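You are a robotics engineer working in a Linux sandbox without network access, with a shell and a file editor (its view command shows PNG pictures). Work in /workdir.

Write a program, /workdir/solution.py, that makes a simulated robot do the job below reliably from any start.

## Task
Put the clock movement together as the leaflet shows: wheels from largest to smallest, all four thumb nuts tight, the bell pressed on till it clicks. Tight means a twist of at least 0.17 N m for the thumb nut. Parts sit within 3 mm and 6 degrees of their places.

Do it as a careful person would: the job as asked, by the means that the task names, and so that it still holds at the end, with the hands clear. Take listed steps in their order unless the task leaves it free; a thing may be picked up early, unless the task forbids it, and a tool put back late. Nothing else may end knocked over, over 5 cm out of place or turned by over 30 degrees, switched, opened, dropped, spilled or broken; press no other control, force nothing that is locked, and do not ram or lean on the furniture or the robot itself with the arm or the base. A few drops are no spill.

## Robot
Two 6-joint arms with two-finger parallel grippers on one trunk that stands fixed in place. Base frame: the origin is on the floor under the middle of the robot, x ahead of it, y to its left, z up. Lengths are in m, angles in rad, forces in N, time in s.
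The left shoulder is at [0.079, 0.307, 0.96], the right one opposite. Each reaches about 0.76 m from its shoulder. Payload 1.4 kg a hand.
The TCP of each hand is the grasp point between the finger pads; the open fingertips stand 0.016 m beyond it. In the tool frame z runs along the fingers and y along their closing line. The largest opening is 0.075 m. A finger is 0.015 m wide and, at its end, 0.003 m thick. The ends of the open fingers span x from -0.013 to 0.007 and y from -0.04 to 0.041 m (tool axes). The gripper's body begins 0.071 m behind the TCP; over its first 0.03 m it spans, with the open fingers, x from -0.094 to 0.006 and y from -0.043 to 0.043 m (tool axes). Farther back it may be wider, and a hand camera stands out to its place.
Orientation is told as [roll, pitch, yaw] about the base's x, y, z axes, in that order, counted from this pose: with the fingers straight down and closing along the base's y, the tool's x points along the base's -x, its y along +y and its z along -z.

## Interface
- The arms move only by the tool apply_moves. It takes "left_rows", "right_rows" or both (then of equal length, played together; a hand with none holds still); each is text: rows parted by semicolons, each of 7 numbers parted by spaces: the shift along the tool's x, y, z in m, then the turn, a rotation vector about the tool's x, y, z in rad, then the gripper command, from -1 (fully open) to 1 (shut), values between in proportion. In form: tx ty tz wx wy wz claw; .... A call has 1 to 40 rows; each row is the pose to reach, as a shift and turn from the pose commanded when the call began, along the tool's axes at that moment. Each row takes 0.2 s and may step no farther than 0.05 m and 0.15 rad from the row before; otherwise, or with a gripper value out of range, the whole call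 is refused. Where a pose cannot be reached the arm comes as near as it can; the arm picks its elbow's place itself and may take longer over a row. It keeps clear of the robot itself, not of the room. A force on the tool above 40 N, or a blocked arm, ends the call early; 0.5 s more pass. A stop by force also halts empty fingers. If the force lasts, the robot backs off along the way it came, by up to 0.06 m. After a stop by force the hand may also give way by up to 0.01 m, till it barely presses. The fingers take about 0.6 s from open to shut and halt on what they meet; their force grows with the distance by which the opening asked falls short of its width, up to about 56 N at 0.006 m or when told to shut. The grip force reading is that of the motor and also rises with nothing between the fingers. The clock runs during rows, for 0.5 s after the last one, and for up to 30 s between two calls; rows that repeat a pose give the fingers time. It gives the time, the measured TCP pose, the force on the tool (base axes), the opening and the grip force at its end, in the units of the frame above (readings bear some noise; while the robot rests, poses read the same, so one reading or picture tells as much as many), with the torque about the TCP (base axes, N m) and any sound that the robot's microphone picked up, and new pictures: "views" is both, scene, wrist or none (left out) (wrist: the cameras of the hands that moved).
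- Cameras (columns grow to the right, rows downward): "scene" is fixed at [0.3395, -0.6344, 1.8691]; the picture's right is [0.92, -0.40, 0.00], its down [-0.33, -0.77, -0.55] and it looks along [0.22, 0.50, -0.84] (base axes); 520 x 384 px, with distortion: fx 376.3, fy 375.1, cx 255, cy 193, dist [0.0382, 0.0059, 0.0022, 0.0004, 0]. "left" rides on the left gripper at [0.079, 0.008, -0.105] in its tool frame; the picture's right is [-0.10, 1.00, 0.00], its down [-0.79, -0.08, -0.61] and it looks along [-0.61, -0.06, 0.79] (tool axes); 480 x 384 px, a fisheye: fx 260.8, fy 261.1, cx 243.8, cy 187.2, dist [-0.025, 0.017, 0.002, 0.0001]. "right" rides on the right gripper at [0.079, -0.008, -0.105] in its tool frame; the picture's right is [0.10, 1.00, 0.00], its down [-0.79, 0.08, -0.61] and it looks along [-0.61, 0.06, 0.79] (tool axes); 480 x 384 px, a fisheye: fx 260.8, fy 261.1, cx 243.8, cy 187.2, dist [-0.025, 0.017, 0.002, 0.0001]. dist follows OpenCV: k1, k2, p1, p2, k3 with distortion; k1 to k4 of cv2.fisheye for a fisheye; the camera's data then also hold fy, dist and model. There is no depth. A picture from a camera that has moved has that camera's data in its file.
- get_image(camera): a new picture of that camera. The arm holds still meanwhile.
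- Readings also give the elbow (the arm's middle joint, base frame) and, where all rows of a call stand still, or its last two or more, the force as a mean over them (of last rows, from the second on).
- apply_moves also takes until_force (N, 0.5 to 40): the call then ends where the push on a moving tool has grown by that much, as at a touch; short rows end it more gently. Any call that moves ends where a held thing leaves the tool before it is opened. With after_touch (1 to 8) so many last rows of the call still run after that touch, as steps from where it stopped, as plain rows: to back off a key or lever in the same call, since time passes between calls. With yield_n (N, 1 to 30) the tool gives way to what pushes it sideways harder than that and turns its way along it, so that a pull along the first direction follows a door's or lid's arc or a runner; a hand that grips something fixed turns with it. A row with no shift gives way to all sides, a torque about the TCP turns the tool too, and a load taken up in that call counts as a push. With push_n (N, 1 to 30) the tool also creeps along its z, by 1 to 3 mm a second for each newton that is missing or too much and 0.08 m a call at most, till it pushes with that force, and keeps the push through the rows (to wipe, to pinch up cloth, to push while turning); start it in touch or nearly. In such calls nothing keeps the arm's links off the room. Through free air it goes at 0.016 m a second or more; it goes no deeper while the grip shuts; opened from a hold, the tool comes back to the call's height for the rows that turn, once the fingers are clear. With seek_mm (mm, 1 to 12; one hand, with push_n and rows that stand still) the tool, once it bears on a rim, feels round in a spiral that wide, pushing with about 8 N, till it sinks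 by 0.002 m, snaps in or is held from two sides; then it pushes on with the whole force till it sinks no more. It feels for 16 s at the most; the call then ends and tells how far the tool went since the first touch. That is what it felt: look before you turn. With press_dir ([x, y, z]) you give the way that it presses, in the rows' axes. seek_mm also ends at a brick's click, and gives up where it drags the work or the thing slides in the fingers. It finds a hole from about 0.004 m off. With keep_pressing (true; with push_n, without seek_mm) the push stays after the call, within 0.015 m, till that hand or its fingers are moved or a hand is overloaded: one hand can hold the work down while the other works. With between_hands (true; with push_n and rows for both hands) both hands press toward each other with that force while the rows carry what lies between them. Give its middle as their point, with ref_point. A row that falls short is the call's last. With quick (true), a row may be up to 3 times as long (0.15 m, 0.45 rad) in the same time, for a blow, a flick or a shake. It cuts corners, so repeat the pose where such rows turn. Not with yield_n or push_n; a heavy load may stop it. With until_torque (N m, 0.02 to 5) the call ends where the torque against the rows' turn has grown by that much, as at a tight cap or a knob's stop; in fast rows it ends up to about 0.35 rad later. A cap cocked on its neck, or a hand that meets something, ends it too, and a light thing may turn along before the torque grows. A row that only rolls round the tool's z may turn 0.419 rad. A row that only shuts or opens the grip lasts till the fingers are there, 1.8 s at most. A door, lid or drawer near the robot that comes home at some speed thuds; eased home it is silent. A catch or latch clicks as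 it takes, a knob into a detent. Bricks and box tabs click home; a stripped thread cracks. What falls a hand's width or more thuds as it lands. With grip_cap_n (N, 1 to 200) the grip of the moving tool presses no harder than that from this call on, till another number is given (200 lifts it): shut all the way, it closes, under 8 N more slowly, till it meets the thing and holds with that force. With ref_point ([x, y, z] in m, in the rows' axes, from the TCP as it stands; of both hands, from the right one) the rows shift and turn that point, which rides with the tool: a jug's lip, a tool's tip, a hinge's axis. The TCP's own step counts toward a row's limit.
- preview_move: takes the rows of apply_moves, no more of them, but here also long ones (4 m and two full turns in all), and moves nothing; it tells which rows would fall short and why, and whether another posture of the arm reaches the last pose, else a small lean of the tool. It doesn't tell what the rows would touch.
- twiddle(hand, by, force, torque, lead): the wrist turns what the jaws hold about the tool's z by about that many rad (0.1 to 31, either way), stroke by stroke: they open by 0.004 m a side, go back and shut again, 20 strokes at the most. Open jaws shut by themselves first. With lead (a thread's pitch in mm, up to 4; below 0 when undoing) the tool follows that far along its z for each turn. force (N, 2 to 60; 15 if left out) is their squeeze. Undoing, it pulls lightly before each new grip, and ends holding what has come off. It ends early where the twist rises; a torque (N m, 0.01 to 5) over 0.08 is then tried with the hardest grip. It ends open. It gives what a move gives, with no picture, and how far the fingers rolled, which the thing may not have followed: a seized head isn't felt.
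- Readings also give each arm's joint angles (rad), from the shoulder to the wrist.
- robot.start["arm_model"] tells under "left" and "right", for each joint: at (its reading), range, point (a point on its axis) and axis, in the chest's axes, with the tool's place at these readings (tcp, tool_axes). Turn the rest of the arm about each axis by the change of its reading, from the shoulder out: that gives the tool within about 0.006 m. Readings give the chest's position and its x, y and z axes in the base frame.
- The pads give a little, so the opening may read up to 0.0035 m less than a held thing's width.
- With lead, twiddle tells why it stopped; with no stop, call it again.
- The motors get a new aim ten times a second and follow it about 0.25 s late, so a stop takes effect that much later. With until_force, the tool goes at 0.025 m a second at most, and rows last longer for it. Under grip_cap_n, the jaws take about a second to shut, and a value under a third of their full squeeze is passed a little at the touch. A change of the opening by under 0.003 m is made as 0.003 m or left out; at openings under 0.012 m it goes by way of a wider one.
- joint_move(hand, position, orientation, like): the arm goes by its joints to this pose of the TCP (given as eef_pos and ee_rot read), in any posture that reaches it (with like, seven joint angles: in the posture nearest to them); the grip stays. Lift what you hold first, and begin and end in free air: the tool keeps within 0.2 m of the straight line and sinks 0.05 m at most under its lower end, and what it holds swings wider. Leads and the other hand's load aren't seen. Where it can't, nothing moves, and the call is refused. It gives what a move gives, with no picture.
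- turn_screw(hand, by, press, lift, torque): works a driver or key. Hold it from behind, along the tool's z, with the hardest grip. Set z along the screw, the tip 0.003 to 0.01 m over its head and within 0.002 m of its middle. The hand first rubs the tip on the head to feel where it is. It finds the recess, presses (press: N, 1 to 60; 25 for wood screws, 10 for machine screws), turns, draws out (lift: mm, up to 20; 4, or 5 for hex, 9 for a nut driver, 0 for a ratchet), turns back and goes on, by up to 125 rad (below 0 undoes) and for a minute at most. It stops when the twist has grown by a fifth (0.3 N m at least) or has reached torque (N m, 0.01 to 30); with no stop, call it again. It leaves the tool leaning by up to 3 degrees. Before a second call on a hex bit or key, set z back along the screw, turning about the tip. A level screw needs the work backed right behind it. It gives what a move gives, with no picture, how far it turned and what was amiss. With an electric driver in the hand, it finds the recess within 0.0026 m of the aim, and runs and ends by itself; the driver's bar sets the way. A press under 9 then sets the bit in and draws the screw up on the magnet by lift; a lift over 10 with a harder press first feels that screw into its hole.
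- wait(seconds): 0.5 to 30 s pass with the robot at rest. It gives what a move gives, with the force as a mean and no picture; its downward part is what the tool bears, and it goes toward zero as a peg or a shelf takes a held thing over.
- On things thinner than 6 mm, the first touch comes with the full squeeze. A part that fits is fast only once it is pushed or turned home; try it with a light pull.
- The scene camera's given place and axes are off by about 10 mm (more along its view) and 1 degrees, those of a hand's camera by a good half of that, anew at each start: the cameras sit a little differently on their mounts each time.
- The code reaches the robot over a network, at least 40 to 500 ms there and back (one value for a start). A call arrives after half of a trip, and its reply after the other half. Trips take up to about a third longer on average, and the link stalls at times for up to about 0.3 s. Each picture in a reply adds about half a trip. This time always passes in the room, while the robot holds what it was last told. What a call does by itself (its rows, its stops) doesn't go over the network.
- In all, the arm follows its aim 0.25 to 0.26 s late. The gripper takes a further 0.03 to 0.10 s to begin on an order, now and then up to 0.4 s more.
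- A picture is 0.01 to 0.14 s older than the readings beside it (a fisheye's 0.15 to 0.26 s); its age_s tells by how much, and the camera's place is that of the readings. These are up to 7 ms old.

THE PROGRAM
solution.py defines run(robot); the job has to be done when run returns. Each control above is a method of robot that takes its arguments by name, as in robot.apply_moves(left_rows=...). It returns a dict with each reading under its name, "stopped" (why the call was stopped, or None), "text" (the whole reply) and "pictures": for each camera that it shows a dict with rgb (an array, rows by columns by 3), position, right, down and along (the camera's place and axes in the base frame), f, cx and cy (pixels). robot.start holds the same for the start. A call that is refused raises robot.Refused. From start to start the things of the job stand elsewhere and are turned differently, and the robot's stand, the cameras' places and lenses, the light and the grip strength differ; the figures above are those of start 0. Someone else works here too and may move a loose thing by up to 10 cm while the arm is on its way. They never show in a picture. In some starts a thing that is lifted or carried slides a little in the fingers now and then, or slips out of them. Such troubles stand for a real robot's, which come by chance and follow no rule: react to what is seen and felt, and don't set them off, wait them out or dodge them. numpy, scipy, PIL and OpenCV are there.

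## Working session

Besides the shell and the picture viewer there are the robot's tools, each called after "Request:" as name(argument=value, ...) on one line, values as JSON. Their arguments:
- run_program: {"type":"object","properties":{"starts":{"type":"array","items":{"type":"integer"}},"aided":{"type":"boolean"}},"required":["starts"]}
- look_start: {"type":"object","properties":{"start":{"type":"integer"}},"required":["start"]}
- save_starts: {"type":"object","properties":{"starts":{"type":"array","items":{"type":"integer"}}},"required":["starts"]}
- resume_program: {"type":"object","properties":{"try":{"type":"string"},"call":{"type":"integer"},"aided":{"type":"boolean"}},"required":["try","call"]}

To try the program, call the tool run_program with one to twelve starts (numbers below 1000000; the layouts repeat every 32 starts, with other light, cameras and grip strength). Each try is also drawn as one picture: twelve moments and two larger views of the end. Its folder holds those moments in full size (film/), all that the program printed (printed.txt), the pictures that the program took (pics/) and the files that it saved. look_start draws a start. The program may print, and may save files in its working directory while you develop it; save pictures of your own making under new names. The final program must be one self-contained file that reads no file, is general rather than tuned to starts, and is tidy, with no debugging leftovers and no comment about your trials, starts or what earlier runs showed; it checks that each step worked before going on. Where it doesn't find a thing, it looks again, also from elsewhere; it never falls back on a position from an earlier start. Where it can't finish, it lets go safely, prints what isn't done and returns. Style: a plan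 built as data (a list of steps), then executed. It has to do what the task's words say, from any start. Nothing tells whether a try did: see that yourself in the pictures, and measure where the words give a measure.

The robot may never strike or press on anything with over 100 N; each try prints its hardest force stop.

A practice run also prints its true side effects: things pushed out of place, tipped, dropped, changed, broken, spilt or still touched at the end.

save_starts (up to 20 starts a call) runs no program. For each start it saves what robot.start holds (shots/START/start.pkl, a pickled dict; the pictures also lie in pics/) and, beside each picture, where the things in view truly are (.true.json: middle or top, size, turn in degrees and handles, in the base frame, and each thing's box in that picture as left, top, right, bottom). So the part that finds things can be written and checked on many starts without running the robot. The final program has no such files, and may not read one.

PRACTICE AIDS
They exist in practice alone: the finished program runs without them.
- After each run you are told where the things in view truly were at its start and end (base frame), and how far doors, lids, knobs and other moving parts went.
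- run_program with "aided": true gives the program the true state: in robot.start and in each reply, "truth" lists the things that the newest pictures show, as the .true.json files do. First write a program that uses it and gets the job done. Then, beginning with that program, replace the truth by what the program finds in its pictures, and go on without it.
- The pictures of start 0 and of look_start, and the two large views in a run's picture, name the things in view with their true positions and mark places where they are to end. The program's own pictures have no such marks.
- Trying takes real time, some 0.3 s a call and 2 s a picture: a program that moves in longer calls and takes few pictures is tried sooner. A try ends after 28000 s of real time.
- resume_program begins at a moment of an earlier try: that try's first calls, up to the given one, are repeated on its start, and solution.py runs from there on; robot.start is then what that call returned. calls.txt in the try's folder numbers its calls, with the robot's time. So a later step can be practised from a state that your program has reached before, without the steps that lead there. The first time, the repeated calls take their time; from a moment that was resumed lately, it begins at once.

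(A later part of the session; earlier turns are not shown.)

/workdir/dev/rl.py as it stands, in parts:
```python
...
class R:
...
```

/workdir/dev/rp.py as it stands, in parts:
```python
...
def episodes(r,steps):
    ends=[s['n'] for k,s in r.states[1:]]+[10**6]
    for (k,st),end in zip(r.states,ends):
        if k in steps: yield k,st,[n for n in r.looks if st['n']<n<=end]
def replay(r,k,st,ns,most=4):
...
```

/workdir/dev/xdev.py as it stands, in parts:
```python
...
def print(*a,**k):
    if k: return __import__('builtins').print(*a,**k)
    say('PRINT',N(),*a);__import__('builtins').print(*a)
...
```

```bash
cd /workdir; cat src/70_handle.py
```

```text
# ---------------------------------------------------------------- picking up, and putting over a pin

FEELING_ROUND = np.array([(0, 0), (0, 0), (-1.8, 0), (1.8, 0), (0, 1.5), (0, -1.5), (-3.5, 0), (3.5, 0)]) * MM
FEELING_CLOSELY = np.array([(0, 0), (0, 0), (0, 0), (-1.1, 0), (1.1, 0), (0, 1.1), (0, -1.1), (0, 0), (-2, 0), (2, 0)]) * MM
SOUNDING = np.array([0, 4]) * MM


class Handler(Chooser):
    def look(self, arm, target=None, doubt=None, anew=False):
        """Updates what is known from a picture of this hand: the large things first, for they tell best how the hand stands."""
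        look = self.glance(arm)
        for thing in sorted(self.things, key=lambda thing: (thing.shape.small, thing is not target, -look.shown(thing))):
            if thing is arm.held:
                look.see_held(thing, anew)
            elif thing is target and doubt is not None:
                look.see(thing, doubt, True)
            elif thing not in (self.chest, self.rest) and not isinstance(thing.bearer, Arm):
                look.see(thing, None if thing.shape.small or thing.bearer else thing.doubt(6, 0.1, 0.1, 3))
        return look

    def watch(self, arm, thing, within):
        """Looks, and makes sure that the thing is still there, within so many mm. A fallen one shows badly from close by."""
        for doubt in within, 2 * within:
            look = self.look(arm, thing, thing.doubt(doubt, 0.2, 0.1, doubt / 2))
            if look.saw(thing) or thing not in look.fits or thing.fast and look.saw(self.plate):
                return
            arm.pause(1, True)
        if look.fits[thing].score > thing.shape.needs - 0.12 or thing.fallen and look.distance(thing) < 0.2:
            return
        self.missed.append(thing)
        raise Trouble(f'the {thing.name} is not where it was')

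    def study(self, arm):
        """Views of the back plate from three sides tell how this arm's readings are off."""
        for turn in () if arm.studied else (0.6, -0.6, 0):
            if self.view(arm, self.plate.place + UP * 0.04, TRAVEL + 0.02, turn):
                self.look(arm, self.plate)
        arm.studied = True

    def approach(self, arm, thing, tool):
        """Goes to the travelling height over the pose, and looks whether it is safe to go down."""
        aims = self.route(arm, arm.raised(tool, TRAVEL))
        arm.move(aims + aims[-1:] * 2, True)
        self.watch(arm, thing, 6)

    def descend(self, arm, thing, spot, heading, tilt, heights):
        """Lowers the fingertips toward a spot of the thing, with a look from each of these heights."""
        self.approach(arm, thing, pinching(carried(thing.pose, spot) + UP * heights[0], heading, tilt))
        for up in heights:
            arm.settle(arm.line(pinching(carried(thing.pose, spot) + UP * up, heading, tilt)))
            self.watch(arm, thing, 3)

    def straddle(self, arm, thing, spot, heading, tilt, heights):
        """Brings the open fingertips down round a spot of the thing."""
        self.descend(arm, thing, spot, heading, tilt, heights)
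        self.centre(arm, thing, spot, heading, tilt)

    def centre(self, arm, thing, spot, heading, tilt, aims=None):
        """Brings the fingertips closely round the spot, first by these aims if any are given;
        a little higher where they touch down."""
        miss, higher = np.ones(3), 0
        for _ in range(5):
            place = carried(thing.pose, spot) + UP * higher
            if np.linalg.norm(miss) > 7 * MM:
                arm.settle(aims or arm.line(pinching(place, heading, tilt)))
            else:
                arm.creep(place)
            self.watch(arm, thing, 2)
            higher = min(higher + 2 * MM * arm.grounded, 4 * MM)
            aims, miss = None, arm.pinch - carried(thing.pose, spot) - UP * higher
            if np.linalg.norm(miss[:2]) < (2.3 if thing.fast else 1.6) * MM and abs(miss[2]) < 2 * MM:
                return
        if np.linalg.norm(miss) > 4 * MM:
            raise Trouble(f'the fingers did not get round the {thing.name}')

    @staticmethod
    def take_over(arm, thing):
        """From now on the hand bears the thing, which the pads have squared up between them."""
        local = inverse(arm.pose) @ thing.pose
        axis = unit(local[:3, 2] * [1, 0, 1])
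        across = unit(local[:3, 0] - axis * (local[:3, 0] @ axis))
        foot = carried(local, UP * thing.pinch) * [1, 0, 1] - axis * thing.pinch
        thing.put(arm, pose(foot, np.c_[across, np.cross(axis, across), axis]), thing.doubt(0.5, 0.5, 0.7, 1))
        arm.held, thing.dropped, thing.mishaps = thing, False, 0

    def pick(self, thing, stance):
        arm = stance.arm
        self.study(arm)
        arm.set_opening(thing.width + WIDER_TO_TAKE)
        self.straddle(arm, thing, UP * thing.pinch, stance.take, stance.tilt, (0.035, 0.016 - thing.pinch / 4))
        arm.shut(True)
        if abs(arm.opening + 0.0015 - thing.width) > (thing.width / 2 if thing.fallen else 0.003):
            raise Trouble(f'the fingers did not close on the {thing.name} as they should')
        self.take_over(arm, thing)
        self.look(arm, anew=True)
        arm.lift(0.036)
        arm.lift(0.014, True)
        self.check_hold(arm)
        self.look(arm, anew=True)

    @staticmethod
    def check_hold(arm, closely=False):
        if arm.opening < arm.held.width / 2:
            raise Trouble(f'the {arm.held.name} has slipped out of the fingers')
        if closely and arm.held.badly_held:
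            raise Trouble(f'the {arm.held.name} has slid in the fingers')

    @staticmethod
    def holding(arm, goal, heading):
        """The tool pose that has the held thing at the goal: upright, or leaning a little to spare the arm a full stretch."""
        local = arm.held.local.value
        tool = hand_pose((0, 0, 0), heading, arm.grip_tilt)
        tool = pose(axes=spin(np.cross((tool @ local)[:3, 2], UP))) @ tool
        if not arm.held.shape.round:
            tool = upright(0, 0, 0, wrapped(yaw_of(goal) - yaw_of(tool @ local), math.pi)) @ tool
        for lean in range(4):
            leaning = pose(axes=spin(-tool[:3, 1] * lean * DEG)) @ tool
            placed = shifted(leaning, goal[:3, 3] - (leaning @ local)[:3, 3])
            if arm.joints_at(placed)[2] > 0.6:
                break
        return placed

    @staticmethod
    def nodded(arm, joints, level):
        """The joint angles after a nod that takes the held thing's foot to this level."""
        for _ in range(3):
            foot = (arm.pose_at(joints) @ arm.held.local.value)[:3, 3]
            joints = joints + np.eye(6)[1] * (foot[2] - level) / (arm.distance_to(foot) - LINKS[0, 0])
        return joints

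    def miss(self, arm, joints, goal):
        """By how much a nod from these joint angles would miss the goal: along x and y, and by the turn at the corners."""
        at = arm.pose_at(self.nodded(arm, joints, goal[2, 3])) @ arm.held.local.value
        turn = 0 if arm.held.shape.round else wrapped(yaw_of(at) - yaw_of(goal), math.pi)
        return np.r_[at[:2, 3] - goal[:2, 3], turn * np.hypot(*STUDS[0]) * MM]

    def hover(self, arm, goal, heading, height):
        return arm.pose_at(self.nodded(arm, arm.joints_at(self.holding(arm, goal, heading)), goal[2, 3] + height))

    def take_aim(self, arm, goal, heading):
        """Holds the thing over a goal (a function, as each picture tells more of it) so that a nod will take it there."""
        for _ in range(4):
            arm.settle(arm.line(self.hover(arm, goal(), heading, 0.01)))
            self.watch(arm, self.plate, 3)
            if np.linalg.norm(self.miss(arm, arm.joints, goal())) < 3 * MM and arm.held.place[2] > goal()[2, 3] + 4 * MM:
                break
        for _ in range(3):
            if np.linalg.norm(self.miss(arm, arm.joints, goal())) < 0.7 * MM:
                break
            for _ in range(4):
                miss = self.miss(arm, arm.joints, goal())
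                if np.linalg.norm(miss) < 0.5 * MM:
                    break
                slopes = np.array([self.miss(arm, arm.joints + step, goal()) - miss for step in np.eye(6)[3:] * 1e-3]).T / 1e-3
                damping = np.diag([1e-5, 1e-5, 1e-2 if arm.held.shape.round else 1e-5])
                arm.trim(np.r_[0, 0, 0, -np.linalg.solve(slopes.T @ slopes + damping, slopes.T @ miss).clip(-0.06, 0.06)])
            self.watch(arm, self.plate, 2)

    def sink(self, arm, level, depth):
        """Nods down to a level and on, till the held thing is so deep below it or bears on something; tells whether it bears."""
        free, still = arm.force[2], 0
        arm.nod(self.nodded(arm, arm.joints, level - MM)[1] - arm.joints[1] + 0.008)
        for _ in range(10):
            height = arm.held.place[2]
            if height < level - depth or still >= 3 or arm.force[2] - free > 6:
                break
            arm.nod(0.006)
            still = still + 1 if arm.held.place[2] > height - 0.7 * MM else 0
        return arm.held.place[2] >= level - depth

    def off_seat(self, fitting):
        """Where the thing's foot is, counted from its seat."""
        return carried(inverse(self.plate.pose @ fitting.seat), fitting.thing.place)

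    def bear_at(self, arm, fitting, height):
        """The held thing bears at this height over its seat. That tells what pictures tell least: its distance."""
        thing = fitting.thing
        sight = unit(thing.place - arm.camera[:3, 3])
        way = 17 * sight * sight[2] + UP
        wrong = np.clip(height - self.off_seat(fitting)[2], -3.5 * MM, 3.5 * MM)
        thing.local.value = shifted(thing.local.value, arm.pose[:3, :3].T @ way * wrong / way[2])

    def put_over(self, arm, fitting, heading):
        """Gets the held thing's hole over the top of its pin; where it bears on the pin, tries a little to the side.
        A nut is first made to bear beside its hole."""
        def goal():
            return shifted(self.plate.pose @ fitting.seat, spin(UP * heading) @ [*aside, fitting.top] - drift)

        shape, depth = fitting.thing.shape, min(fitting.top - 0.5 * MM, 8 * MM)
        aside, drift = np.zeros(2), np.zeros(3)
        self.approach(arm, self.plate, self.hover(arm, goal(), heading, 0.018))
        self.check_hold(arm, True)
        fitting.thing.pins[self.plate] = fitting.seat
        arm.settle(arm.line(self.hover(arm, goal(), heading, 0.018)))
        self.watch(arm, self.plate, 3)
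        for aside in [SOUNDING] * (shape is NUT) + list(FEELING_ROUND if shape.round else FEELING_CLOSELY):
            self.take_aim(arm, goal, heading)
            above = arm.aim - np.eye(6)[1] * 0.015
            bears = self.sink(arm, goal()[2, 3], depth + 2 * MM * (aside is SOUNDING))
            self.look(arm, self.plate, self.plate.doubt(2, 0.2, 0.1, 1))
            self.check_hold(arm, True)
            off = self.off_seat(fitting)
            if off[2] < fitting.top - 0.62 * depth and np.linalg.norm(off[:2]) < 5 * MM and aside is not SOUNDING:
                return
            if bears and shape.round:
                self.bear_at(arm, fitting, fitting.top)
            elif bears:
                drift = (0.5 * (drift + arm.held.place - goal()[:3, 3]) * [1, 1, 0]).clip(-2.5 * MM, 2.5 * MM)
            arm.move(arm.sweep(arm.aim, above))
        raise Trouble(f'the {fitting.thing.name} did not go over its pin')

    def lower(self, arm, fitting, heading):
        """Slides the held thing down its pin."""
        for beyond in 0.004, 0.008, 0.012, 0.016:
            aims = arm.line(self.holding(arm, shifted(self.plate.pose @ fitting.seat, -UP * beyond), heading), 0.0025)
            arm.move(aims + (arm.tremor(aims[-1], arm.WRIST_TREMOR, 6) if beyond > 0.01 else aims[-1:]))
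            if self.off_seat(fitting)[2] < 1.5 * MM:
                break
        self.look(arm, self.plate, self.plate.doubt(2, 0.2, 0.1, 1))
        self.check_hold(arm)
        if self.off_seat(fitting)[2] > max(6 * MM, fitting.top / 2):
            raise Trouble(f'the {fitting.thing.name} is stuck on its pin')
        if fitting.thing.shape is NUT:
            self.bear_at(arm, fitting, 0)
        if np.linalg.norm(self.off_seat(fitting)[:2]) > 5.5 * MM:
            raise Trouble(f'the {fitting.thing.name} is beside its pin')

    def hand_over(self, arm, seat):
        """From now on the back plate bears the held thing."""
        thing, arm.held = arm.held, None
        turn = 0 if thing.shape.round else round((yaw_of(thing.pose) - yaw_of(self.plate.pose)) / math.pi) * math.pi
        thing.put(self.plate, seat @ upright(0, 0, 0, turn), thing.doubt(0.4, 0.7, 0.5, 0.5))
        self.belief.loosen(self.plate.local, spread(0.5, 0, 0, 0.3))

    @staticmethod
    def withdraw(arm, opening):
        arm.relax()
        arm.open(opening)
        arm.sag = np.zeros(6)
        arm.lift(0.055, True)

    def set_down(self, arm, goal, heading):
        thing = arm.held
        arm.move(self.route(arm, arm.raised(self.hover(arm, goal, heading, 0.02), TRAVEL)))
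        for height in 0.025, 0.01:
            arm.settle(arm.line(self.hover(arm, goal, heading, height)))
            self.look(arm)
        self.sink(arm, BENCH, 0.015)
        self.check_hold(arm)
        if thing.place[2] > BENCH + 0.015:
            raise Trouble(f'the {thing.name} did not come down on the bench')
        arm.held = None
        thing.put(None, upright(*thing.place[:2], BENCH, yaw_of(thing.pose)), thing.doubt(2, 0.3, 0.1, 2))
        self.withdraw(arm, thing.width + WIDER_TO_LEAVE)
        self.look(arm, thing, thing.doubt(4, 0.1, 0.1, 3))

    def put_away(self, arm):
        """Stands the held thing on the nearest free spot of the bench."""
        def remoteness(option):
            return np.linalg.norm(option[0][:2, 3] - thing.place[:2]) - 2 * min(option[1], 0.04)

        thing = arm.held
        for goal, _ in sorted(self.free_poses(thing), key=remoteness)[:200]:
            cost, heading = self.giving(arm, thing, goal, 0, arm.grip_tilt, self.headings_for(arm, goal))
            if cost < math.inf:
                return self.set_down(arm, goal, heading)
        raise Trouble(f'there is no free spot for the {thing.name}')

    def empty_hands(self):
        for arm in self.arms:
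            if arm.held:
                self.put_away(arm)

    def headings_for(self, arm, goal):
        """The headings at which the hand may hold its load at the goal; None for all."""
        if arm.held.shape.round:
            return None
        bearing = arm.heading_to(goal[:3, 3])
        return [bearing + wrapped(arm.heading + yaw_of(goal) - yaw_of(arm.held.pose) - bearing, math.pi)]

    def fetch(self, fitting):
        """Gets the thing into a hand that can take it to its seat; gives that arm and its heading there."""
        thing, goal = fitting.thing, self.plate.pose @ fitting.seat
        if isinstance(thing.bearer, Arm):
            arm = thing.bearer
            cost, heading = self.giving(arm, thing, goal, fitting.top, arm.grip_tilt, self.headings_for(arm, goal))
            if cost < math.inf and not thing.badly_held:
                return arm, heading
            self.put_away(arm)

        def direct():
            return cheapest(self.stance(arm, thing, thing.pose, goal, fitting.top, fitting.care) for arm in self.arms)

        stance = direct()
        if stance.cost > 2 * RELAY_COST:
            cost, there, stop = self.relay(thing, goal, fitting.top, fitting.care)
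            if cost < stance.cost:
                self.pick(thing, there)
                self.set_down(there.arm, stop, there.give)
                stance = direct()
        if stance.arm is None:
            self.missed.append(thing)
            raise Trouble(f'no hand can take the {thing.name} to its place')
        self.pick(thing, stance)
        return stance.arm, stance.give
```

```bash
cd /workdir; cat src/78_assemble.py src/80_plan.py
```

```text
# ---------------------------------------------------------------- the steps of the job

PITCH = 1.0 * MM
MOST_TURNS = 9
TIGHT = 0.27
HARDEST_PRESS = 34


def longest_run(flags):
    """The first and the last index of the longest run of true flags."""
    runs = [[k for k, _ in run] for flag, run in groupby(enumerate(flags), lambda pair: pair[1]) if flag]
    run = max(runs, key=len, default=[0])
    return run[0], run[-1]


class Assembler(Slider):
    def far_ones_first(self, *groups):
        """Gives the first fittings of each group the far parts and the far studs, to which the near ones would bar the way."""
        def far(place):
            return -min(arm.distance_to(place) for arm in self.arms)

        for group in groups:
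            things = sorted((fitting.thing for fitting in group), key=lambda thing: far(thing.place))
            seats = sorted((fitting.seat for fitting in group), key=lambda seat: -(self.plate.pose @ seat)[0, 3])
            for fitting, thing, seat in zip(group, things, seats):
                fitting.thing, fitting.seat = thing, seat

    def seated(self, fitting):
        off = self.off_seat(fitting)
        return fitting.thing.fast or fitting.thing.bearer is self.plate and np.linalg.norm(off[:2]) < 5 * MM and off[2] < 4.5 * MM

    def stays(self, arm, thing):
        """Whether the thing that the hand has just left shows where it was put. Till that is plain, views from other sides
        are added; a bare pin can pass for a small thing in a single one."""
        bar, total = thing.shape.needs - (0.04 if thing.shape.small else 0.15), 0
        for turn in None, 0.6, -0.6, 0:
            if turn is None or self.view(arm, thing.place, TRAVEL, turn):
                fit = self.look(arm, thing, thing.doubt(1, 5, 1, 1)).fits.get(thing)
                total += fit.score - bar if fit else 0
                if total > 0.1:
                    break
        return total >= 0

    def mount(self, fitting):
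        """Puts a thing over its pin and lets it down on its seat."""
        thing = fitting.thing
        if self.seated(fitting):
            return
        self.stand_up(thing)
        arm, heading = self.fetch(fitting)
        self.study(arm)
        arm.sounds.clear()
        self.put_over(arm, fitting, heading)
        self.lower(arm, fitting, heading)
        self.hand_over(arm, fitting.seat)
        self.withdraw(arm, thing.width + WIDER_TO_LEAVE)
        if not self.stays(arm, thing):
            thing.lose()
        if not self.seated(fitting):
            raise Trouble(f'the {thing.name} does not sit on its seat')

    def close_movement(self, fitting):
        """Mounts the front plate. From then on the plates and all between them are looked for as one thing."""
        self.mount(fitting)
        self.plate.shape = MOVEMENT
        self.things[:] = [thing for thing in self.things if thing not in (self.front, *self.wheels, *self.pillars)]

    def turning_stance(self, nut):
        """The tilt and the headings between which a hand can turn the nut, clockwise from take to give."""
        found = []
        for arm in self.arms:
            headings = arm.heading_to(nut.place) + TURNS[2:-2]
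            for tilt in TILTS:
                first, last = longest_run([self.awkwardness(arm, nut, nut.place, heading, tilt, WIDER_TO_LEAVE, 0.02) < math.inf
                                           for heading in headings])
                if last > first + 1:
                    found.append(Stance(tilt_cost(tilt) + 60 / (last - first), arm, tilt, headings[last], headings[first]))
        if not found:
            raise Trouble('no hand can turn the thumb nut')
        return cheapest(found)

    @staticmethod
    def round_nut(stance, nut, heading, up=0.0):
        return pinching(nut.place + UP * (nut.pinch + up), heading, stance.tilt)

    def arc(self, stance, nut, first, last, up=0.0):
        headings = np.linspace(first, last, int(abs(last - first) / 0.11) + 2)[1:]
        return stance.arm.through([self.round_nut(stance, nut, heading, up) for heading in headings])

    def take_nut(self, stance, nut, heading=None):
        """Grips the nut for a stroke: from above, or swinging back with open fingers from this heading."""
        arm = stance.arm
        if heading is None:
            arm.set_opening(nut.width + 0.014)
            self.straddle(arm, nut, UP * nut.pinch, stance.take, stance.tilt, (0.018,))
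        else:
            arm.set_opening(nut.width + 0.012)
            back = [arm.aim] * 4 + self.arc(stance, nut, heading, stance.take, 0.002)[:-1]
            back.append(arm.aim_at(self.round_nut(stance, nut, stance.take)))
            self.centre(arm, nut, UP * nut.pinch, stance.take, stance.tilt, back)
        arm.shut()
        if arm.opening < nut.width / 2 and not nut.fast:
            nut.pins.clear()
            nut.lose()
        if abs(arm.opening + 0.0025 - nut.width) > 0.003:
            raise Trouble('the fingers did not close on the thumb nut as they should')

    def follow_nut(self, nut, angle):
        """Lowers the nut in the mind by what a turn should have done."""
        fall = min(angle / (2 * math.pi) * PITCH, max(0, nut.local.value[2, 3] - FRONT_TOP * MM))
        nut.local.value, nut.screwed = shifted(nut.local.value, -UP * fall), nut.screwed + angle
        nut.fast = nut.screwed > 1.5
        self.belief.loosen(nut.local, nut.doubt(0.05, 0.2, 0.01, 0))
        self.belief.loosen(self.plate.local, spread(0.2, 0, 0, 0.1))

    def leave_nut(self, arm, nut):
        arm.open(nut.width + 0.012)
        arm.lift(0.035)
        arm.sync()

    def run_down(self, stance, nut, most, idle):
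        """Turns in quick strokes till the twist rises; notes the twist of the idle ones, and gives the angle turned."""
        arm, turned, heading = stance.arm, 0, None
        while turned < most:
            self.take_nut(stance, nut, heading)
            start = arm.heading
            free = arm.send(self.arc(stance, nut, stance.take, stance.give), until_torque=0.15)
            turned += wrapped(start - arm.heading)
            self.follow_nut(nut, wrapped(start - arm.heading))
            if not free:
                break
            idle.append(arm.twist)
            heading = stance.give
        self.leave_nut(arm, nut)
        return turned

    def tighten(self, stance, nut, idle):
        """Turns in small steps. The nut is tight when a fresh grip comes up to the twist again with next to no turn."""
        arm, heading, firm = stance.arm, None, False
        for _ in range(6):
            self.take_nut(stance, nut, heading)
            start, twists = arm.heading, [0]
            for heading in np.arange(stance.take, stance.give, -0.05)[1:]:
                if not arm.send(arm.through([self.round_nut(stance, nut, heading)]) * 2):
                    break
                twists.append(arm.twist - idle)
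                runs_free = np.median(twists[-9:]) < 0.04 and start - arm.heading > 0.54
                if runs_free or min(twists[-2:]) > TIGHT - 0.04 and twists[-1] > TIGHT:
                    break
            turned = wrapped(start - arm.heading)
            self.follow_nut(nut, turned)
            was_firm, firm = firm, max(twists[-2:]) > TIGHT - 0.04
            if was_firm and firm and turned < 0.35:
                self.leave_nut(arm, nut)
                return True
            if np.median(twists[-9:]) < 0.04 and not firm:
                break
            if not arm.synced:
                self.leave_nut(arm, nut)
                heading = None
        self.leave_nut(arm, nut)
        return False

    def screw_down(self, fitting):
        nut = fitting.thing
        self.mount(fitting)
        stance, left, idle = self.turning_stance(nut), MOST_TURNS * 2 * math.pi, []
        self.study(stance.arm)
        while left > 0:
            left -= self.run_down(stance, nut, left, idle) + 1
            if self.tighten(stance, nut, float(np.clip(np.median(idle), 0, 0.2)) if idle else 0.08):
                self.watch(stance.arm, nut, 2)
                if nut.screwed < 8 * math.pi and nut.local.value[2, 3] > (FRONT_TOP + 2.5) * MM:
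                    raise Trouble('the thumb nut jams above the front plate')
                return
        raise Trouble('the thumb nut does not get tight')

    def press_home(self, fitting):
        """Presses the bell down by its knob, harder and harder, till it clicks."""
        def clicked():
            return any(word in sound for arm in self.arms for sound in arm.sounds for word in ('snap', 'click'))

        bell = fitting.thing
        self.mount(fitting)
        if clicked():
            return
        bell.fast = True
        bell.put(self.plate, fitting.seat, bell.doubt(0.4, 0.5, 0.3, 0.5))
        stance = cheapest(self.stance(arm, bell, bell.pose, bell.pose, 0.01) for arm in self.arms)
        if stance.arm is None:
            raise Trouble('no hand can press the bell')
        arm = stance.arm
        arm.set_opening(bell.width + WIDER_TO_TAKE)
        self.straddle(arm, bell, UP * bell.pinch, stance.take, stance.tilt, (0.02,))
        arm.shut()
        if abs(arm.opening + 0.0015 - bell.width) > 0.004:
            bell.lose()
            raise Trouble('the bell is not on its post')
        rest = arm.joints + arm.sag
        for force in range(4, HARDEST_PRESS + 1, 2):
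            aims = arm.sweep(arm.aim, rest + arm.bias(-UP * force), 0.01)
            if not arm.send(aims + aims[-1:]) or clicked():
                break
        self.withdraw(arm, bell.width + WIDER_TO_TAKE)
        if not clicked():
            raise Trouble('the bell has not clicked')

    def recover(self):
        """After trouble: frees the hands, takes them up, and looks for what was dropped or missed."""
        for arm in self.arms:
            if arm.held and arm.opening < arm.held.width / 2:
                self.missed.append(arm.held)
                arm.held.lose()
                arm.held = None
            if arm.held:
                arm.held.mishaps += 1
            if not arm.parked:
                self.shunned.append((arm, arm.pinch, arm.heading))
                self.belief.loosen(arm.offsets, np.full(6, 0.4 * DEG))
                arm.studied = False
                arm.aim, arm.sag = (arm.aim, np.zeros(6)) if arm.synced else (arm.joints, np.zeros(6))
                arm.send(arm.sweep(arm.aim, arm.joints, 0.01))
                if not arm.held:
                    arm.set_opening(max(arm.opening + 0.006 * (arm.claw > 0.9), 0.02))
                    arm.send([arm.aim] * 3)
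                arm.send(arm.line(arm.raised(arm.pose, TRAVEL), 0.01))
                arm.sync()
        while self.missed:
            self.look_for(self.missed[-1])
            self.missed.pop()

    def stand_clear(self):
        self.empty_hands()
        for arm in self.arms:
            if not arm.parked:
                self.park(arm)


# ---------------------------------------------------------------- the plan

ATTEMPTS = 8


@dataclass
class Step:
    words: str
    action: object
    details: tuple = ()


def fitting(thing, at, seat, top):
    return Fitting(thing, pose(np.array([*at, seat]) * MM), (top - seat) * MM)


def make_plan(job):
    wheels = [fitting(wheel, at, PLATE_TOP, PIN_TOP) for wheel, at in zip(job.wheels, PINS)]
    pillars = [fitting(pillar, at, PLATE_TOP, STUD_TOP) for pillar, at in zip(job.pillars, STUDS)]
    front = fitting(job.front, (0, 0), FRONT_SEAT, STUD_TOP + 0.5)
    nuts = [fitting(nut, at, THREAD_START, STUD_TOP) for nut, at in zip(job.nuts, STUDS)]
    bell = fitting(job.bell, (0, 0), BELL_SEAT, BELL_SEAT + 10)
    return [
        Step('find the parts', job.survey),
        Step('bring the back plate within reach', job.slide_plate, ([*wheels, *pillars, front, *nuts, bell],)),
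        Step('share out the pillars and the nuts', job.far_ones_first, (pillars, nuts)),
        *(Step(f'put the {wheel.thing.name} on its pin', job.mount, (wheel,)) for wheel in wheels),
        *(Step(f'put pillar {k} on its stud', job.mount, (pillar,)) for k, pillar in enumerate(pillars, 1)),
        Step('put the front plate on', job.close_movement, (front,)),
        *(Step(f'screw thumb nut {k} tight', job.screw_down, (nut,)) for k, nut in enumerate(nuts, 1)),
        Step('press the bell on', job.press_home, (bell,)),
        Step('take the hands clear', job.stand_clear),
    ]


def attempt(job, step, tries, troubled=False):
    """Does a step; after trouble it puts things in order and tries again. Tells whether the step worked."""
    for _ in range(tries):
        try:
            if troubled:
                job.recover()
            step.action(*step.details)
            return True
        except (Trouble, job.robot.Refused, ValueError) as trouble:
            print(f'Trouble with "{step.words}": {trouble}')
            troubled = True
    return False


def run(robot):
    job = Assembler(robot)
    plan = make_plan(job)
    for done, step in enumerate(plan):
        if not attempt(job, step, ATTEMPTS):
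            job.missed.clear()
            attempt(job, plan[-1], 3, True)
            print('Not done: ' + '; '.join(step.words for step in plan[done:-1]))
            return
    print('The clock movement is put together.')
```

```bash
cd /workdir/dev; cat build.sh; cat mk.sh; sed -n 1,60p rp.py; ls; ls ../runs/032_start3205 | head
```

```text
#!/bin/bash
cd /workdir/src; cat [0-9]*.py > ../dev/core.py
#!/bin/bash
cd /workdir/dev; ./build.sh; cat core.py xdev.py "$@" > ../solution.py; cd ../tmp; python -m py_compile ../solution.py
"""replay the looks of a step through the present filter; compare held thing with the truth"""
from rl import *
import core,sys
class Fake:
    Refused=Exception
    def __init__(s,r):
        s.start=dict(r.log[0][2]);s.start['pictures']={k:dict(v) for k,v in s.start['pictures'].items()}
def setup(r,st):
    job=Assembler(Fake(r));allt=list(job.things);job.berth=BERTH;job.belief.restore(st['belief'])
    for t,(b,f) in zip(allt,st['things']): t.bearer=None if b is None else getattr(job,b) if isinstance(b,str) else allt[b];t.found=f
    for a,d in zip(job.arms,st['arms']): a.__dict__.update(d)
    if st['closed']: job.plate.shape=core.MOVEMENT;job.things[:]=[t for t in job.things if t not in (job.front,*job.wheels,*job.pillars)]
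    return job
def feed(r,job,n):
    l=r.looks[n];arm=getattr(job,l['side']);m=n
    while 'time' not in r.log[m][2] or l['side']+'_eef_pos' not in r.log[m][2]: m-=1
    o=dict(r.log[m][2]);o['pictures']={l['side']:r.data(n,l['side'])};arm.read(o);return arm
def rel(r,n,job,th):
    T=r.truth(n);P=[t for t in T if t['name']=='clock back plate'];L=[t for t in T if t['name']==NM.get(th.name,th.name)]
    if not P or not L: return None
    t=min(L,key=lambda t:np.linalg.norm(th.place+UP*.01-t['centre']));P=P[0]
    h={'thumb nut':.007,'pillar':.021,'bell':.014}.get(th.name,.02);mid=carried(th.pose,UP*h)
    PP=job.plate.pose;true=spin(-UP*P['yaw']*DEG)@(np.array(t['centre'])-[*P['centre'][:2],BENCH])
    return mid-carried(PP,true),t['tilt']
def episodes(r,steps):
    ends=[s['n'] for k,s in r.states[1:]]+[10**6]
    for (k,st),end in zip(r.states,ends):
        if k in steps: yield k,st,[n for n in r.looks if st['n']<n<=end]
def replay(r,k,st,ns,most=4):
    job=setup(r,st);out=[];held=0
    first=[n for n in ns if r.looks[n]['held'] is not None][0];th=job.things[r.looks[first]['held']]
    for n in ns:
        arm=feed(r,job,n)
        if r.looks[n]['held'] is None:
            if held: break
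            job.look(arm,th,th.doubt(3,.2,.1,1.5))
        else:
            if not held: job.take_over(arm,th);arm.held=th
            held+=1
            lk=job.look(arm,anew=True) if held<3 else job.look(arm,job.plate,job.plate.doubt(3,.2,.1,1.5))
            e=rel(r,n,job,th)
            if held>3 and e is not None and lk.saw(job.plate):
                u=unit(th.place-arm.camera[:3,3]);v=unit(np.cross(UP,u));out.append([e[0]@u/MM,e[0]@v/MM,e[0]@np.cross(u,v)/MM,e[1]-math.acos(min(1,th.pose[2,2]))/DEG,lk.fits[th].score*100,math.acos(-u[2])/DEG])
                if len(out)>=most: break
    return np.mean(out,0) if out else None
def report(names,steps=(12,13,14,15)):
    A=[]
    for nm in names:
        r=R(nm)
        for k,st,ns in episodes(r,steps):
            e=replay(r,k,st,ns)
            if e is not None: A.append(e)
    A=np.array(A);print('range',A[:,0],'rms',np.sqrt((A[:,:3]**2).mean(0)));return A
if __name__=='__main__':
    print(report(sys.argv[1:]))
arm0.py
ba0.py
ba1.py
ba2.py
ba3.py
build.sh
cam.py
core.py
core_old.py
crop.py
data.py
e1.py
e2.py
e3.py
e4.py
e40.py
e5.py
ed.py
explib.py
f1.py
fit0.py
kin.py
kin0.py
lay.py
mk.sh
mkres.py
mock.py
mock2.py
mock3.py
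mock4.py
mock5.py
mont.py
par.sh
plot.py
rl.py
rp.py
s1.py
s10.py
s11.py
s12.py
s13.py
s14.py
s15.py
s16.py
s17.py
s18.py
s19.py
s2.py
s20.py
s21.py
s3.py
s30.py
s31.py
s32.py
s33.py
s4.py
s40.py
s41.py
s42.py
s43.py
s44.py
s45.py
s5.py
s50.py
s51.py
s52.py
s53.py
s54.py
s55.py
s56.py
s57.py
s58.py
s6.py
s60.py
s61.py
s62.py
s63.py
s64.py
s65.py
s66.py
s67.py
s68.py
s69.py
s7.py
s70.py
s71.py
s72.py
s73.py
s74.py
s75.py
s76.py
s77.py
s78.py
s8.py
s80.py
s81.py
s82.py
s83.py
s84.py
s85.py
s86.py
s87.py
s88.py
s89.py
s9.py
s90.py
s91.py
s92.py
s93.py
s94.py
s95.py
s96.py
sheet.py
t1.py
t2.py
t3.py
t4.py
t5.py
t6.py
t7.py
t8.py
t9.py
u1.py
u2.py
u3.py
u4.py
u5.py
v1.py
v2.py
v3.py
v4.py
v5.py
viz.py
w1.py
w10.py
w11.py
w12.py
w13.py
w14.py
w2.py
w3.py
w4.py
w5.py
w6.py
w7.py
w8.py
w9.py
x1.py
x10.py
x2.py
x3.py
x4.py
x5.py
x6.py
x7.py
x8.py
x9.py
xdev.py
xlib.py
xlog.py
zoom.py
calls.txt
film
film.png
log.pkl
log.txt
looks.pkl
pics
printed.txt
solution.py
```

```bash
cd /workdir/dev; ./build.sh; cat > z1.py <<'E'
from rp import *
import time
r=R('032_start3205')
print([k for k,_ in r.states])
for k,st,ns in episodes(r,(3,4,6)):
    t=time.time()
    print(k,replay(r,k,st,ns),time.time()-t)
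E
timeout 500 python z1.py; cd ..; cat src/[0-9]*.py > solution.py; diff -r src src_031 | head -150
```

```text
[0, 1, 2, 3, 4, 5, 6, 7, 17]
3 [-0.5  0.  -0.2 -0.1 52.8 38.3] 4.88582968711853
4 [ 1.1  0.2 -0.4  2.7 53.2 41.5] 3.2386343479156494
6 [-0.9  0.1  0.5 -0.  60.  46.3] 4.367849588394165
diff -r src/40_belief.py src_031/40_belief.py
78c78
<         self.screwed, self.fast, self.dropped, self.laid, self.pins, self.mishaps = 0.0, False, False, None, {}, 0
---
>         self.screwed, self.fast, self.dropped, self.laid, self.pins = 0.0, False, False, None, {}
92,96d91
< 
<     @property
<     def badly_held(self):
<         """Whether so much has gone wrong with the present grip that the thing is better taken anew."""
<         return self.shape.round and self.mishaps > 1
diff -r src/45_sight.py src_031/45_sight.py
47,49c47,48
<     def see(self, thing, doubt=None, sought=False):
<         """Finds the thing where it is expected or, failing that, within the doubt; tells whether it did.
<         For a large thing that is sought, a far better fit counts even where the hand hides much of it."""
---
>     def see(self, thing, doubt=None):
>         """Finds the thing where it is expected or, failing that, within the doubt; tells whether it did."""
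56d54
<             other.good |= sought and not thing.shape.small and other.score > max(thing.shape.needs + 0.03, fit.score + 0.1)
75,85c73,77
<         self.fits[thing], near = self.try_fit(thing), self.try_fit(thing, slide)
<         far = self.try_fit(thing, 6 * slide) if near.score < 0.42 and not thing.fallen else near
<         if far.score > max(0.42, near.score + 0.14):
<             self.fits[thing], looser = far, 6 * slide
<             thing.mishaps += 2
<         elif near.score > 0.35 and (anew or near.score > self.fits[thing].score + 0.1):
<             self.fits[thing], looser = near, slide / 4 if anew else slide
<         else:
<             return
<         self.belief.loosen(thing.local, looser)
<         self.belief.absorb(*self.limb.question(thing), self.fits[thing])
---
>         self.fits[thing], other = self.try_fit(thing), self.try_fit(thing, slide)
>         if other.score > 0.35 and (anew or other.score > self.fits[thing].score + 0.1):
>             self.fits[thing] = other
>             self.belief.loosen(thing.local, slide / 4 if anew else slide)
>             self.belief.absorb(*self.limb.question(thing), other)
diff -r src/70_handle.py src_031/70_handle.py
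16c16
<                 look.see(thing, doubt, True)
---
>                 look.see(thing, doubt)
84c84
<         arm.held, thing.dropped, thing.mishaps = thing, False, 0
---
>         arm.held, thing.dropped = thing, False
102c102
<     def check_hold(arm, closely=False):
---
>     def check_hold(arm):
105,106d104
<         if closely and arm.held.badly_held:
<             raise Trouble(f'the {arm.held.name} has slid in the fingers')
192c190
<         self.check_hold(arm, True)
---
>         self.check_hold(arm)
200,201c198,199
<             self.look(arm, self.plate, self.plate.doubt(2, 0.2, 0.1, 1))
<             self.check_hold(arm, True)
---
>             self.look(arm, self.plate)
>             self.check_hold(arm)
219c217
<         self.look(arm, self.plate, self.plate.doubt(2, 0.2, 0.1, 1))
---
>         self.look(arm, self.plate)
225,226c223,224
<         if np.linalg.norm(self.off_seat(fitting)[:2]) > 5.5 * MM:
<             raise Trouble(f'the {fitting.thing.name} is beside its pin')
---
>             if np.linalg.norm(self.off_seat(fitting)[:2]) > 5 * MM:
>                 raise Trouble('the thumb nut is beside its stud')
287c285
<             if cost < math.inf and not thing.badly_held:
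---
>             if cost < math.inf:
diff -r src/78_assemble.py src_031/78_assemble.py
33,35c33,34
<         """Whether the thing that the hand has just left shows where it was put. Till that is plain, views from other sides
<         are added; a bare pin can pass for a small thing in a single one."""
<         bar, total = thing.shape.needs - (0.04 if thing.shape.small else 0.15), 0
---
>         """Whether the thing that the hand has just left shows where it was put; if need be, from other sides."""
>         against = 0
39,42c38,41
<                 total += fit.score - bar if fit else 0
<                 if total > 0.1:
<                     break
<         return total >= 0
---
>                 if fit and fit.score > thing.shape.needs - 0.1:
>                     return True
>                 against += fit is not None
>         return against < 2
215,216d213
<             if arm.held:
<                 arm.held.mishaps += 1
```

Request:
run_program(starts=[3214,3215,3216,3217,3218,3219,3220,3221,3222,3223,3224,3225])

```text
start 3214: the program ran to its end; ended at 3047 s after 1168 calls; force stops 0; side effects: none; picture: runs/033_start3214/film.png
truly, at the start (base frame, m): clock back plate middle [0.477, -0.074, 0.803], turned -90.0 degrees; spring barrel middle [0.584, 0.209, 0.788], turned -100.0 degrees; large wheel middle [0.597, 0.285, 0.788], turned -100.0 degrees; middle wheel middle [0.572, 0.137, 0.788], turned -100.0 degrees; small wheel middle [0.562, 0.075, 0.788], turned -100.0 degrees; blued pillar middle [0.526, 0.277, 0.789], turned -100.0 degrees; blued pillar middle [0.517, 0.222, 0.789], turned -100.0 degrees; blued pillar middle [0.508, 0.166, 0.789], turned -100.0 degrees; blued pillar middle [0.499, 0.111,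 0.789], turned -100.0 degrees; clock front plate middle [0.478, -0.278, 0.786], turned -102.0 degrees; thumb nut middle [0.426, -0.445, 0.767], turned -169.0 degrees; thumb nut middle [0.445, -0.401, 0.767], turned 89.0 degrees; thumb nut middle [0.608, -0.284, 0.767], turned 114.0 degrees; thumb nut middle [0.649, -0.339, 0.767], turned -35.0 degrees; copper bell middle [0.505, -0.413, 0.774], turned -118.0 degrees; plate rest middle [0.485, -0.262, 0.765], turned -88.0 degrees
truly, at the end (base frame, m): clock back plate middle [0.444, -0.039, 0.803], turned -88.0 degrees; spring barrel middle [0.441, -0.003, 0.811], turned -128.0 degrees; large wheel middle [0.455, -0.034, 0.811], turned -159.0 degrees; middle wheel middle [0.436, -0.057, 0.811], turned -129.0 degrees; small wheel middle [0.452, -0.077, 0.811], turned -124.0 degrees; blued pillar middle [0.407, -0.1, 0.812], turned -145.0 degrees; blued pillar middle [0.403, 0.02, 0.812], turned -113.0 degrees; blued pillar middle [0.483, 0.022, 0.812], turned -115.0 degrees; blued pillar middle [0.487, -0.098, 0.812], turned -118.0 degrees; clock front plate middle [0.445, -0.039, 0.849], turned -87.0 degrees; thumb nut middle [0.402, 0.02, 0.843], turned -179.0 degrees; thumb nut middle [0.407, -0.1, 0.843], turned 120.0 degrees; thumb nut middle [0.482, 0.023, 0.843], turned 118.0 degrees; thumb nut middle [0.487, -0.097, 0.843], turned -18.0 degrees; copper bell middle [0.445, -0.039, 0.859], turned -69.0 degrees; plate rest middle [0.485, -0.262, 0.765], turned -88.0 degrees
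truly, parts that move: sewing drawer number nine slides from 0 (shut) to 133 (open) mm: 0 at the start, 0 to 0 on the way, 0 at the end; sewing drawer number four slides from 0 (shut) to 133 (open) mm: 0 at the start, 0 to 0 on the way, 0 at the end
Trouble with "screw thumb nut 4 tight": the right arm was stopped (stopped in row 1 (right hand): the held thing left the tool; the commanded pose is now the measured one)
The clock movement is put together.

start 3215: the program ran to its end; ended at 2853 s after 1047 calls; force stops 0; side effects: none; picture: runs/033_start3215/film.png
truly, at the start (base frame, m): clock back plate middle [0.489, 0.066, 0.803], turned 148.0 degrees; spring barrel middle [0.489, 0.374, 0.788], turned -85.0 degrees; large wheel middle [0.481, 0.451, 0.788], turned -85.0 degrees; middle wheel middle [0.496, 0.302, 0.788], turned -85.0 degrees; small wheel middle [0.502, 0.239, 0.788], turned -85.0 degrees; blued pillar middle [0.416, 0.425, 0.789], turned -85.0 degrees; blued pillar middle [0.421, 0.369, 0.789], turned -85.0 degrees; blued pillar middle [0.426, 0.313, 0.789], turned -85.0 degrees; blued pillar middle [0.432, 0.257, 0.789], turned -85.0 degrees; clock front plate middle [0.594, -0.333, 0.776], turned 84.0 degrees; thumb nut middle [0.476, -0.346, 0.767], turned -71.0 degrees; thumb nut middle [0.401, -0.282, 0.767], turned -164.0 degrees; thumb nut middle [0.402, -0.191, 0.767], turned 50.0 degrees; thumb nut middle [0.6, -0.063, 0.767], turned 72.0 degrees; copper bell middle [0.479, -0.196, 0.774], turned -25.0 degrees; green baize board middle [0.461, 0.344, 0.772], turned -85.0 degrees
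truly, at the end (base frame, m): clock back plate middle [0.417, 0.023, 0.803], turned 95.0 degrees; spring barrel middle [0.422, -0.013, 0.811], turned -136.0 degrees; large wheel middle [0.407, 0.017, 0.811], turned -158.0 degrees; middle wheel middle [0.425, 0.042, 0.811], turned 162.0 degrees; small wheel middle [0.407, 0.062, 0.811], turned -103.0 degrees; blued pillar middle [0.463, -0.033, 0.812], turned -147.0 degrees; blued pillar middle [0.383, -0.04, 0.812], turned -143.0 degrees; clock front plate middle [0.417, 0.023, 0.849], turned 96.0 degrees; thumb nut middle [0.451, 0.086, 0.843], turned 155.0 degrees; thumb nut middle [0.371, 0.079, 0.843], turned 176.0 degrees; thumb nut middle [0.383, -0.041, 0.843], turned 43.0 degrees; thumb nut middle [0.462, -0.033, 0.843], turned 63.0 degrees; copper bell middle [0.417, 0.023, 0.859], turned 4.0 degrees; green baize board middle [0.457, 0.344, 0.772], turned -85.0 degrees; desk fan vanes middle [0.653, -0.6, 1.025], turned to 0.0 degrees (shut 0.0, open 180.0); desk fan speed dial middle [0.625, -0.6, 0.807], turned to 0.0 degrees (shut 0.0, open 120.0)
truly, parts that move: sewing drawer number seven slides from 0 (shut) to 133 (open) mm: 0 at the start, 0 to 0 on the way, 0 at the end; sewing drawer number ten slides from 0 (shut) to 133 (open) mm: 0 at the start, 0 to 0 on the way, 0 at the end; sewing drawer number five slides from 0 (shut) to 133 (open) mm: 0 at the start, 0 to 0 on the way, 0 at the end; sewing drawer number nine slides from 0 (shut) to 133 (open) mm: 0 at the start, 0 to 0 on the way, 0 at the end; desk fan vanes turns from 0 (shut) to 180 (open) degrees: 0 at the start, 0 to 0 on the way, 0 at the end; desk fan speed dial turns from 0 (shut) to 120 (open) degrees: 0 at the start, 0 to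 0 on the way, 0 at the end
Trouble with "screw thumb nut 2 tight": the right arm was stopped (stopped in row 6 (right hand): the held thing left the tool; the commanded pose is now the measured one)
Trouble with "screw thumb nut 4 tight": the right arm was stopped (stopped in row 6 (right hand): the held thing left the tool; the commanded pose is now the measured one)
The clock movement is put together.

start 3216: the program ran to its end; ended at 3217 s after 1239 calls; force stops 0; side effects: none; picture: runs/033_start3216/film.png
truly, at the start (base frame, m): clock back plate middle [0.478, -0.116, 0.803], turned 18.0 degrees; spring barrel middle [0.491, 0.163, 0.788], turned -93.0 degrees; large wheel middle [0.495, 0.24, 0.788], turned -93.0 degrees; middle wheel middle [0.488, 0.09, 0.788], turned -93.0 degrees; small wheel middle [0.485, 0.027, 0.788], turned -93.0 degrees; blued pillar middle [0.426, 0.224, 0.789], turned -93.0 degrees; blued pillar middle [0.423, 0.168, 0.789], turned -93.0 degrees; blued pillar middle [0.421, 0.112, 0.789], turned -93.0 degrees; blued pillar middle [0.418, 0.056, 0.789], turned -93.0 degrees; clock front plate middle [0.451, -0.319, 0.786], turned -79.0 degrees; thumb nut middle [0.61, -0.175, 0.767], turned -79.0 degrees; thumb nut middle [0.549, -0.24, 0.767], turned -66.0 degrees; thumb nut middle [0.598, -0.345, 0.767], turned -5.0 degrees; thumb nut middle [0.451, -0.455, 0.767], turned 49.0 degrees; copper bell middle [0.466, -0.552, 0.774], turned 79.0 degrees; plate rest middle [0.451, -0.319, 0.765], turned -79.0 degrees
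truly, at the end (base frame, m): clock back plate middle [0.424, -0.07, 0.803], turned 12.0 degrees; spring barrel middle [0.39, -0.08, 0.811], turned -117.0 degrees; large wheel middle [0.418, -0.061, 0.811], turned 169.0 degrees; middle wheel middle [0.445, -0.076, 0.811], turned -112.0 degrees; small wheel middle [0.462, -0.055, 0.811], turned -89.0 degrees; blued pillar middle [0.358, -0.044, 0.812], turned -129.0 degrees; blued pillar middle [0.375, -0.122, 0.812], turned -124.0 degrees; blued pillar middle [0.475, -0.018, 0.812], turned -106.0 degrees; blued pillar middle [0.492, -0.097, 0.812], turned -115.0 degrees; clock front plate middle [0.425, -0.069, 0.849], turned 12.0 degrees; thumb nut middle [0.491, -0.097, 0.843], turned -1.0 degrees; thumb nut middle [0.374, -0.122, 0.843], turned 27.0 degrees; thumb nut middle [0.475, -0.018, 0.843], turned 93.0 degrees; thumb nut middle [0.357, -0.044, 0.843], turned 174.0 degrees; copper bell middle [0.425, -0.069, 0.859], turned 144.0 degrees; plate rest middle [0.451, -0.319, 0.765], turned -79.0 degrees
truly, parts that move: sewing drawer number eight slides from 0 (shut) to 133 (open) mm: 0 at the start, 0 to 0 on the way, 0 at the end; sewing drawer number three slides from 0 (shut) to 133 (open) mm: 0 at the start, 0 to 0 on the way, 0 at the end; sewing drawer number nine slides from 0 (shut) to 133 (open) mm: 0 at the start, 0 to 0 on the way, 0 at the end
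Trouble with "screw thumb nut 2 tight": the fingers did not get round the thumb nut
Trouble with "screw thumb nut 2 tight": the fingers did not get round the thumb nut
The clock movement is put together.

start 3217: the program ran to its end; ended at 3371 s after 1269 calls; force stops 0; side effects: none; picture: runs/033_start3217/film.png
truly, at the start (base frame, m): clock back plate middle [0.503, -0.083, 0.803], turned -179.0 degrees; spring barrel middle [0.552, 0.196, 0.788], turned -117.0 degrees; large wheel middle [0.588, 0.264, 0.788], turned -117.0 degrees; middle wheel middle [0.519, 0.131, 0.788], turned -117.0 degrees; small wheel middle [0.49, 0.075, 0.788], turned -117.0 degrees; blued pillar middle [0.518, 0.277, 0.789], turned -117.0 degrees; blued pillar middle [0.492, 0.228, 0.789], turned -117.0 degrees; blued pillar middle [0.467, 0.178, 0.789], turned -117.0 degrees; blued pillar middle [0.441, 0.128, 0.789], turned -117.0 degrees; clock front plate middle [0.412, -0.288, 0.786], turned -89.0 degrees; thumb nut middle [0.555, -0.392, 0.767], turned -48.0 degrees; thumb nut middle [0.415, -0.435, 0.767], turned -62.0 degrees; thumb nut middle [0.548, -0.461, 0.767], turned 30.0 degrees; thumb nut middle [0.629, -0.146, 0.767], turned 142.0 degrees; copper bell middle [0.586, -0.322, 0.774], turned -37.0 degrees; plate rest middle [0.412, -0.288, 0.765], turned -89.0 degrees
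truly, at the end (base frame, m): clock back plate middle [0.425, -0.028, 0.803], turned -169.0 degrees; spring barrel middle [0.46, -0.02, 0.811], turned -151.0 degrees; large wheel middle [0.432, -0.038, 0.811], turned -117.0 degrees; middle wheel middle [0.406, -0.022, 0.811], turned -142.0 degrees; small wheel middle [0.388, -0.042, 0.811], turned 174.0 degrees; blued pillar middle [0.492, -0.056, 0.812], turned -153.0 degrees; blued pillar middle [0.374, -0.078, 0.812], turned -151.0 degrees; blued pillar middle [0.359, 0.0, 0.812], turned -139.0 degrees; clock front plate middle [0.425, -0.027, 0.849], turned 11.0 degrees; thumb nut middle [0.374, -0.079, 0.843], turned -23.0 degrees; thumb nut middle [0.359, 0.0, 0.843], turned -14.0 degrees; thumb nut middle [0.477, 0.022, 0.843], turned 67.0 degrees; thumb nut middle [0.492, -0.056, 0.843], turned 141.0 degrees; copper bell middle [0.425, -0.027, 0.859], turned 3.0 degrees; plate rest middle [0.412, -0.288, 0.765], turned -89.0 degrees; green baize board middle [0.505, 0.187, 0.772], turned -117.0 degrees
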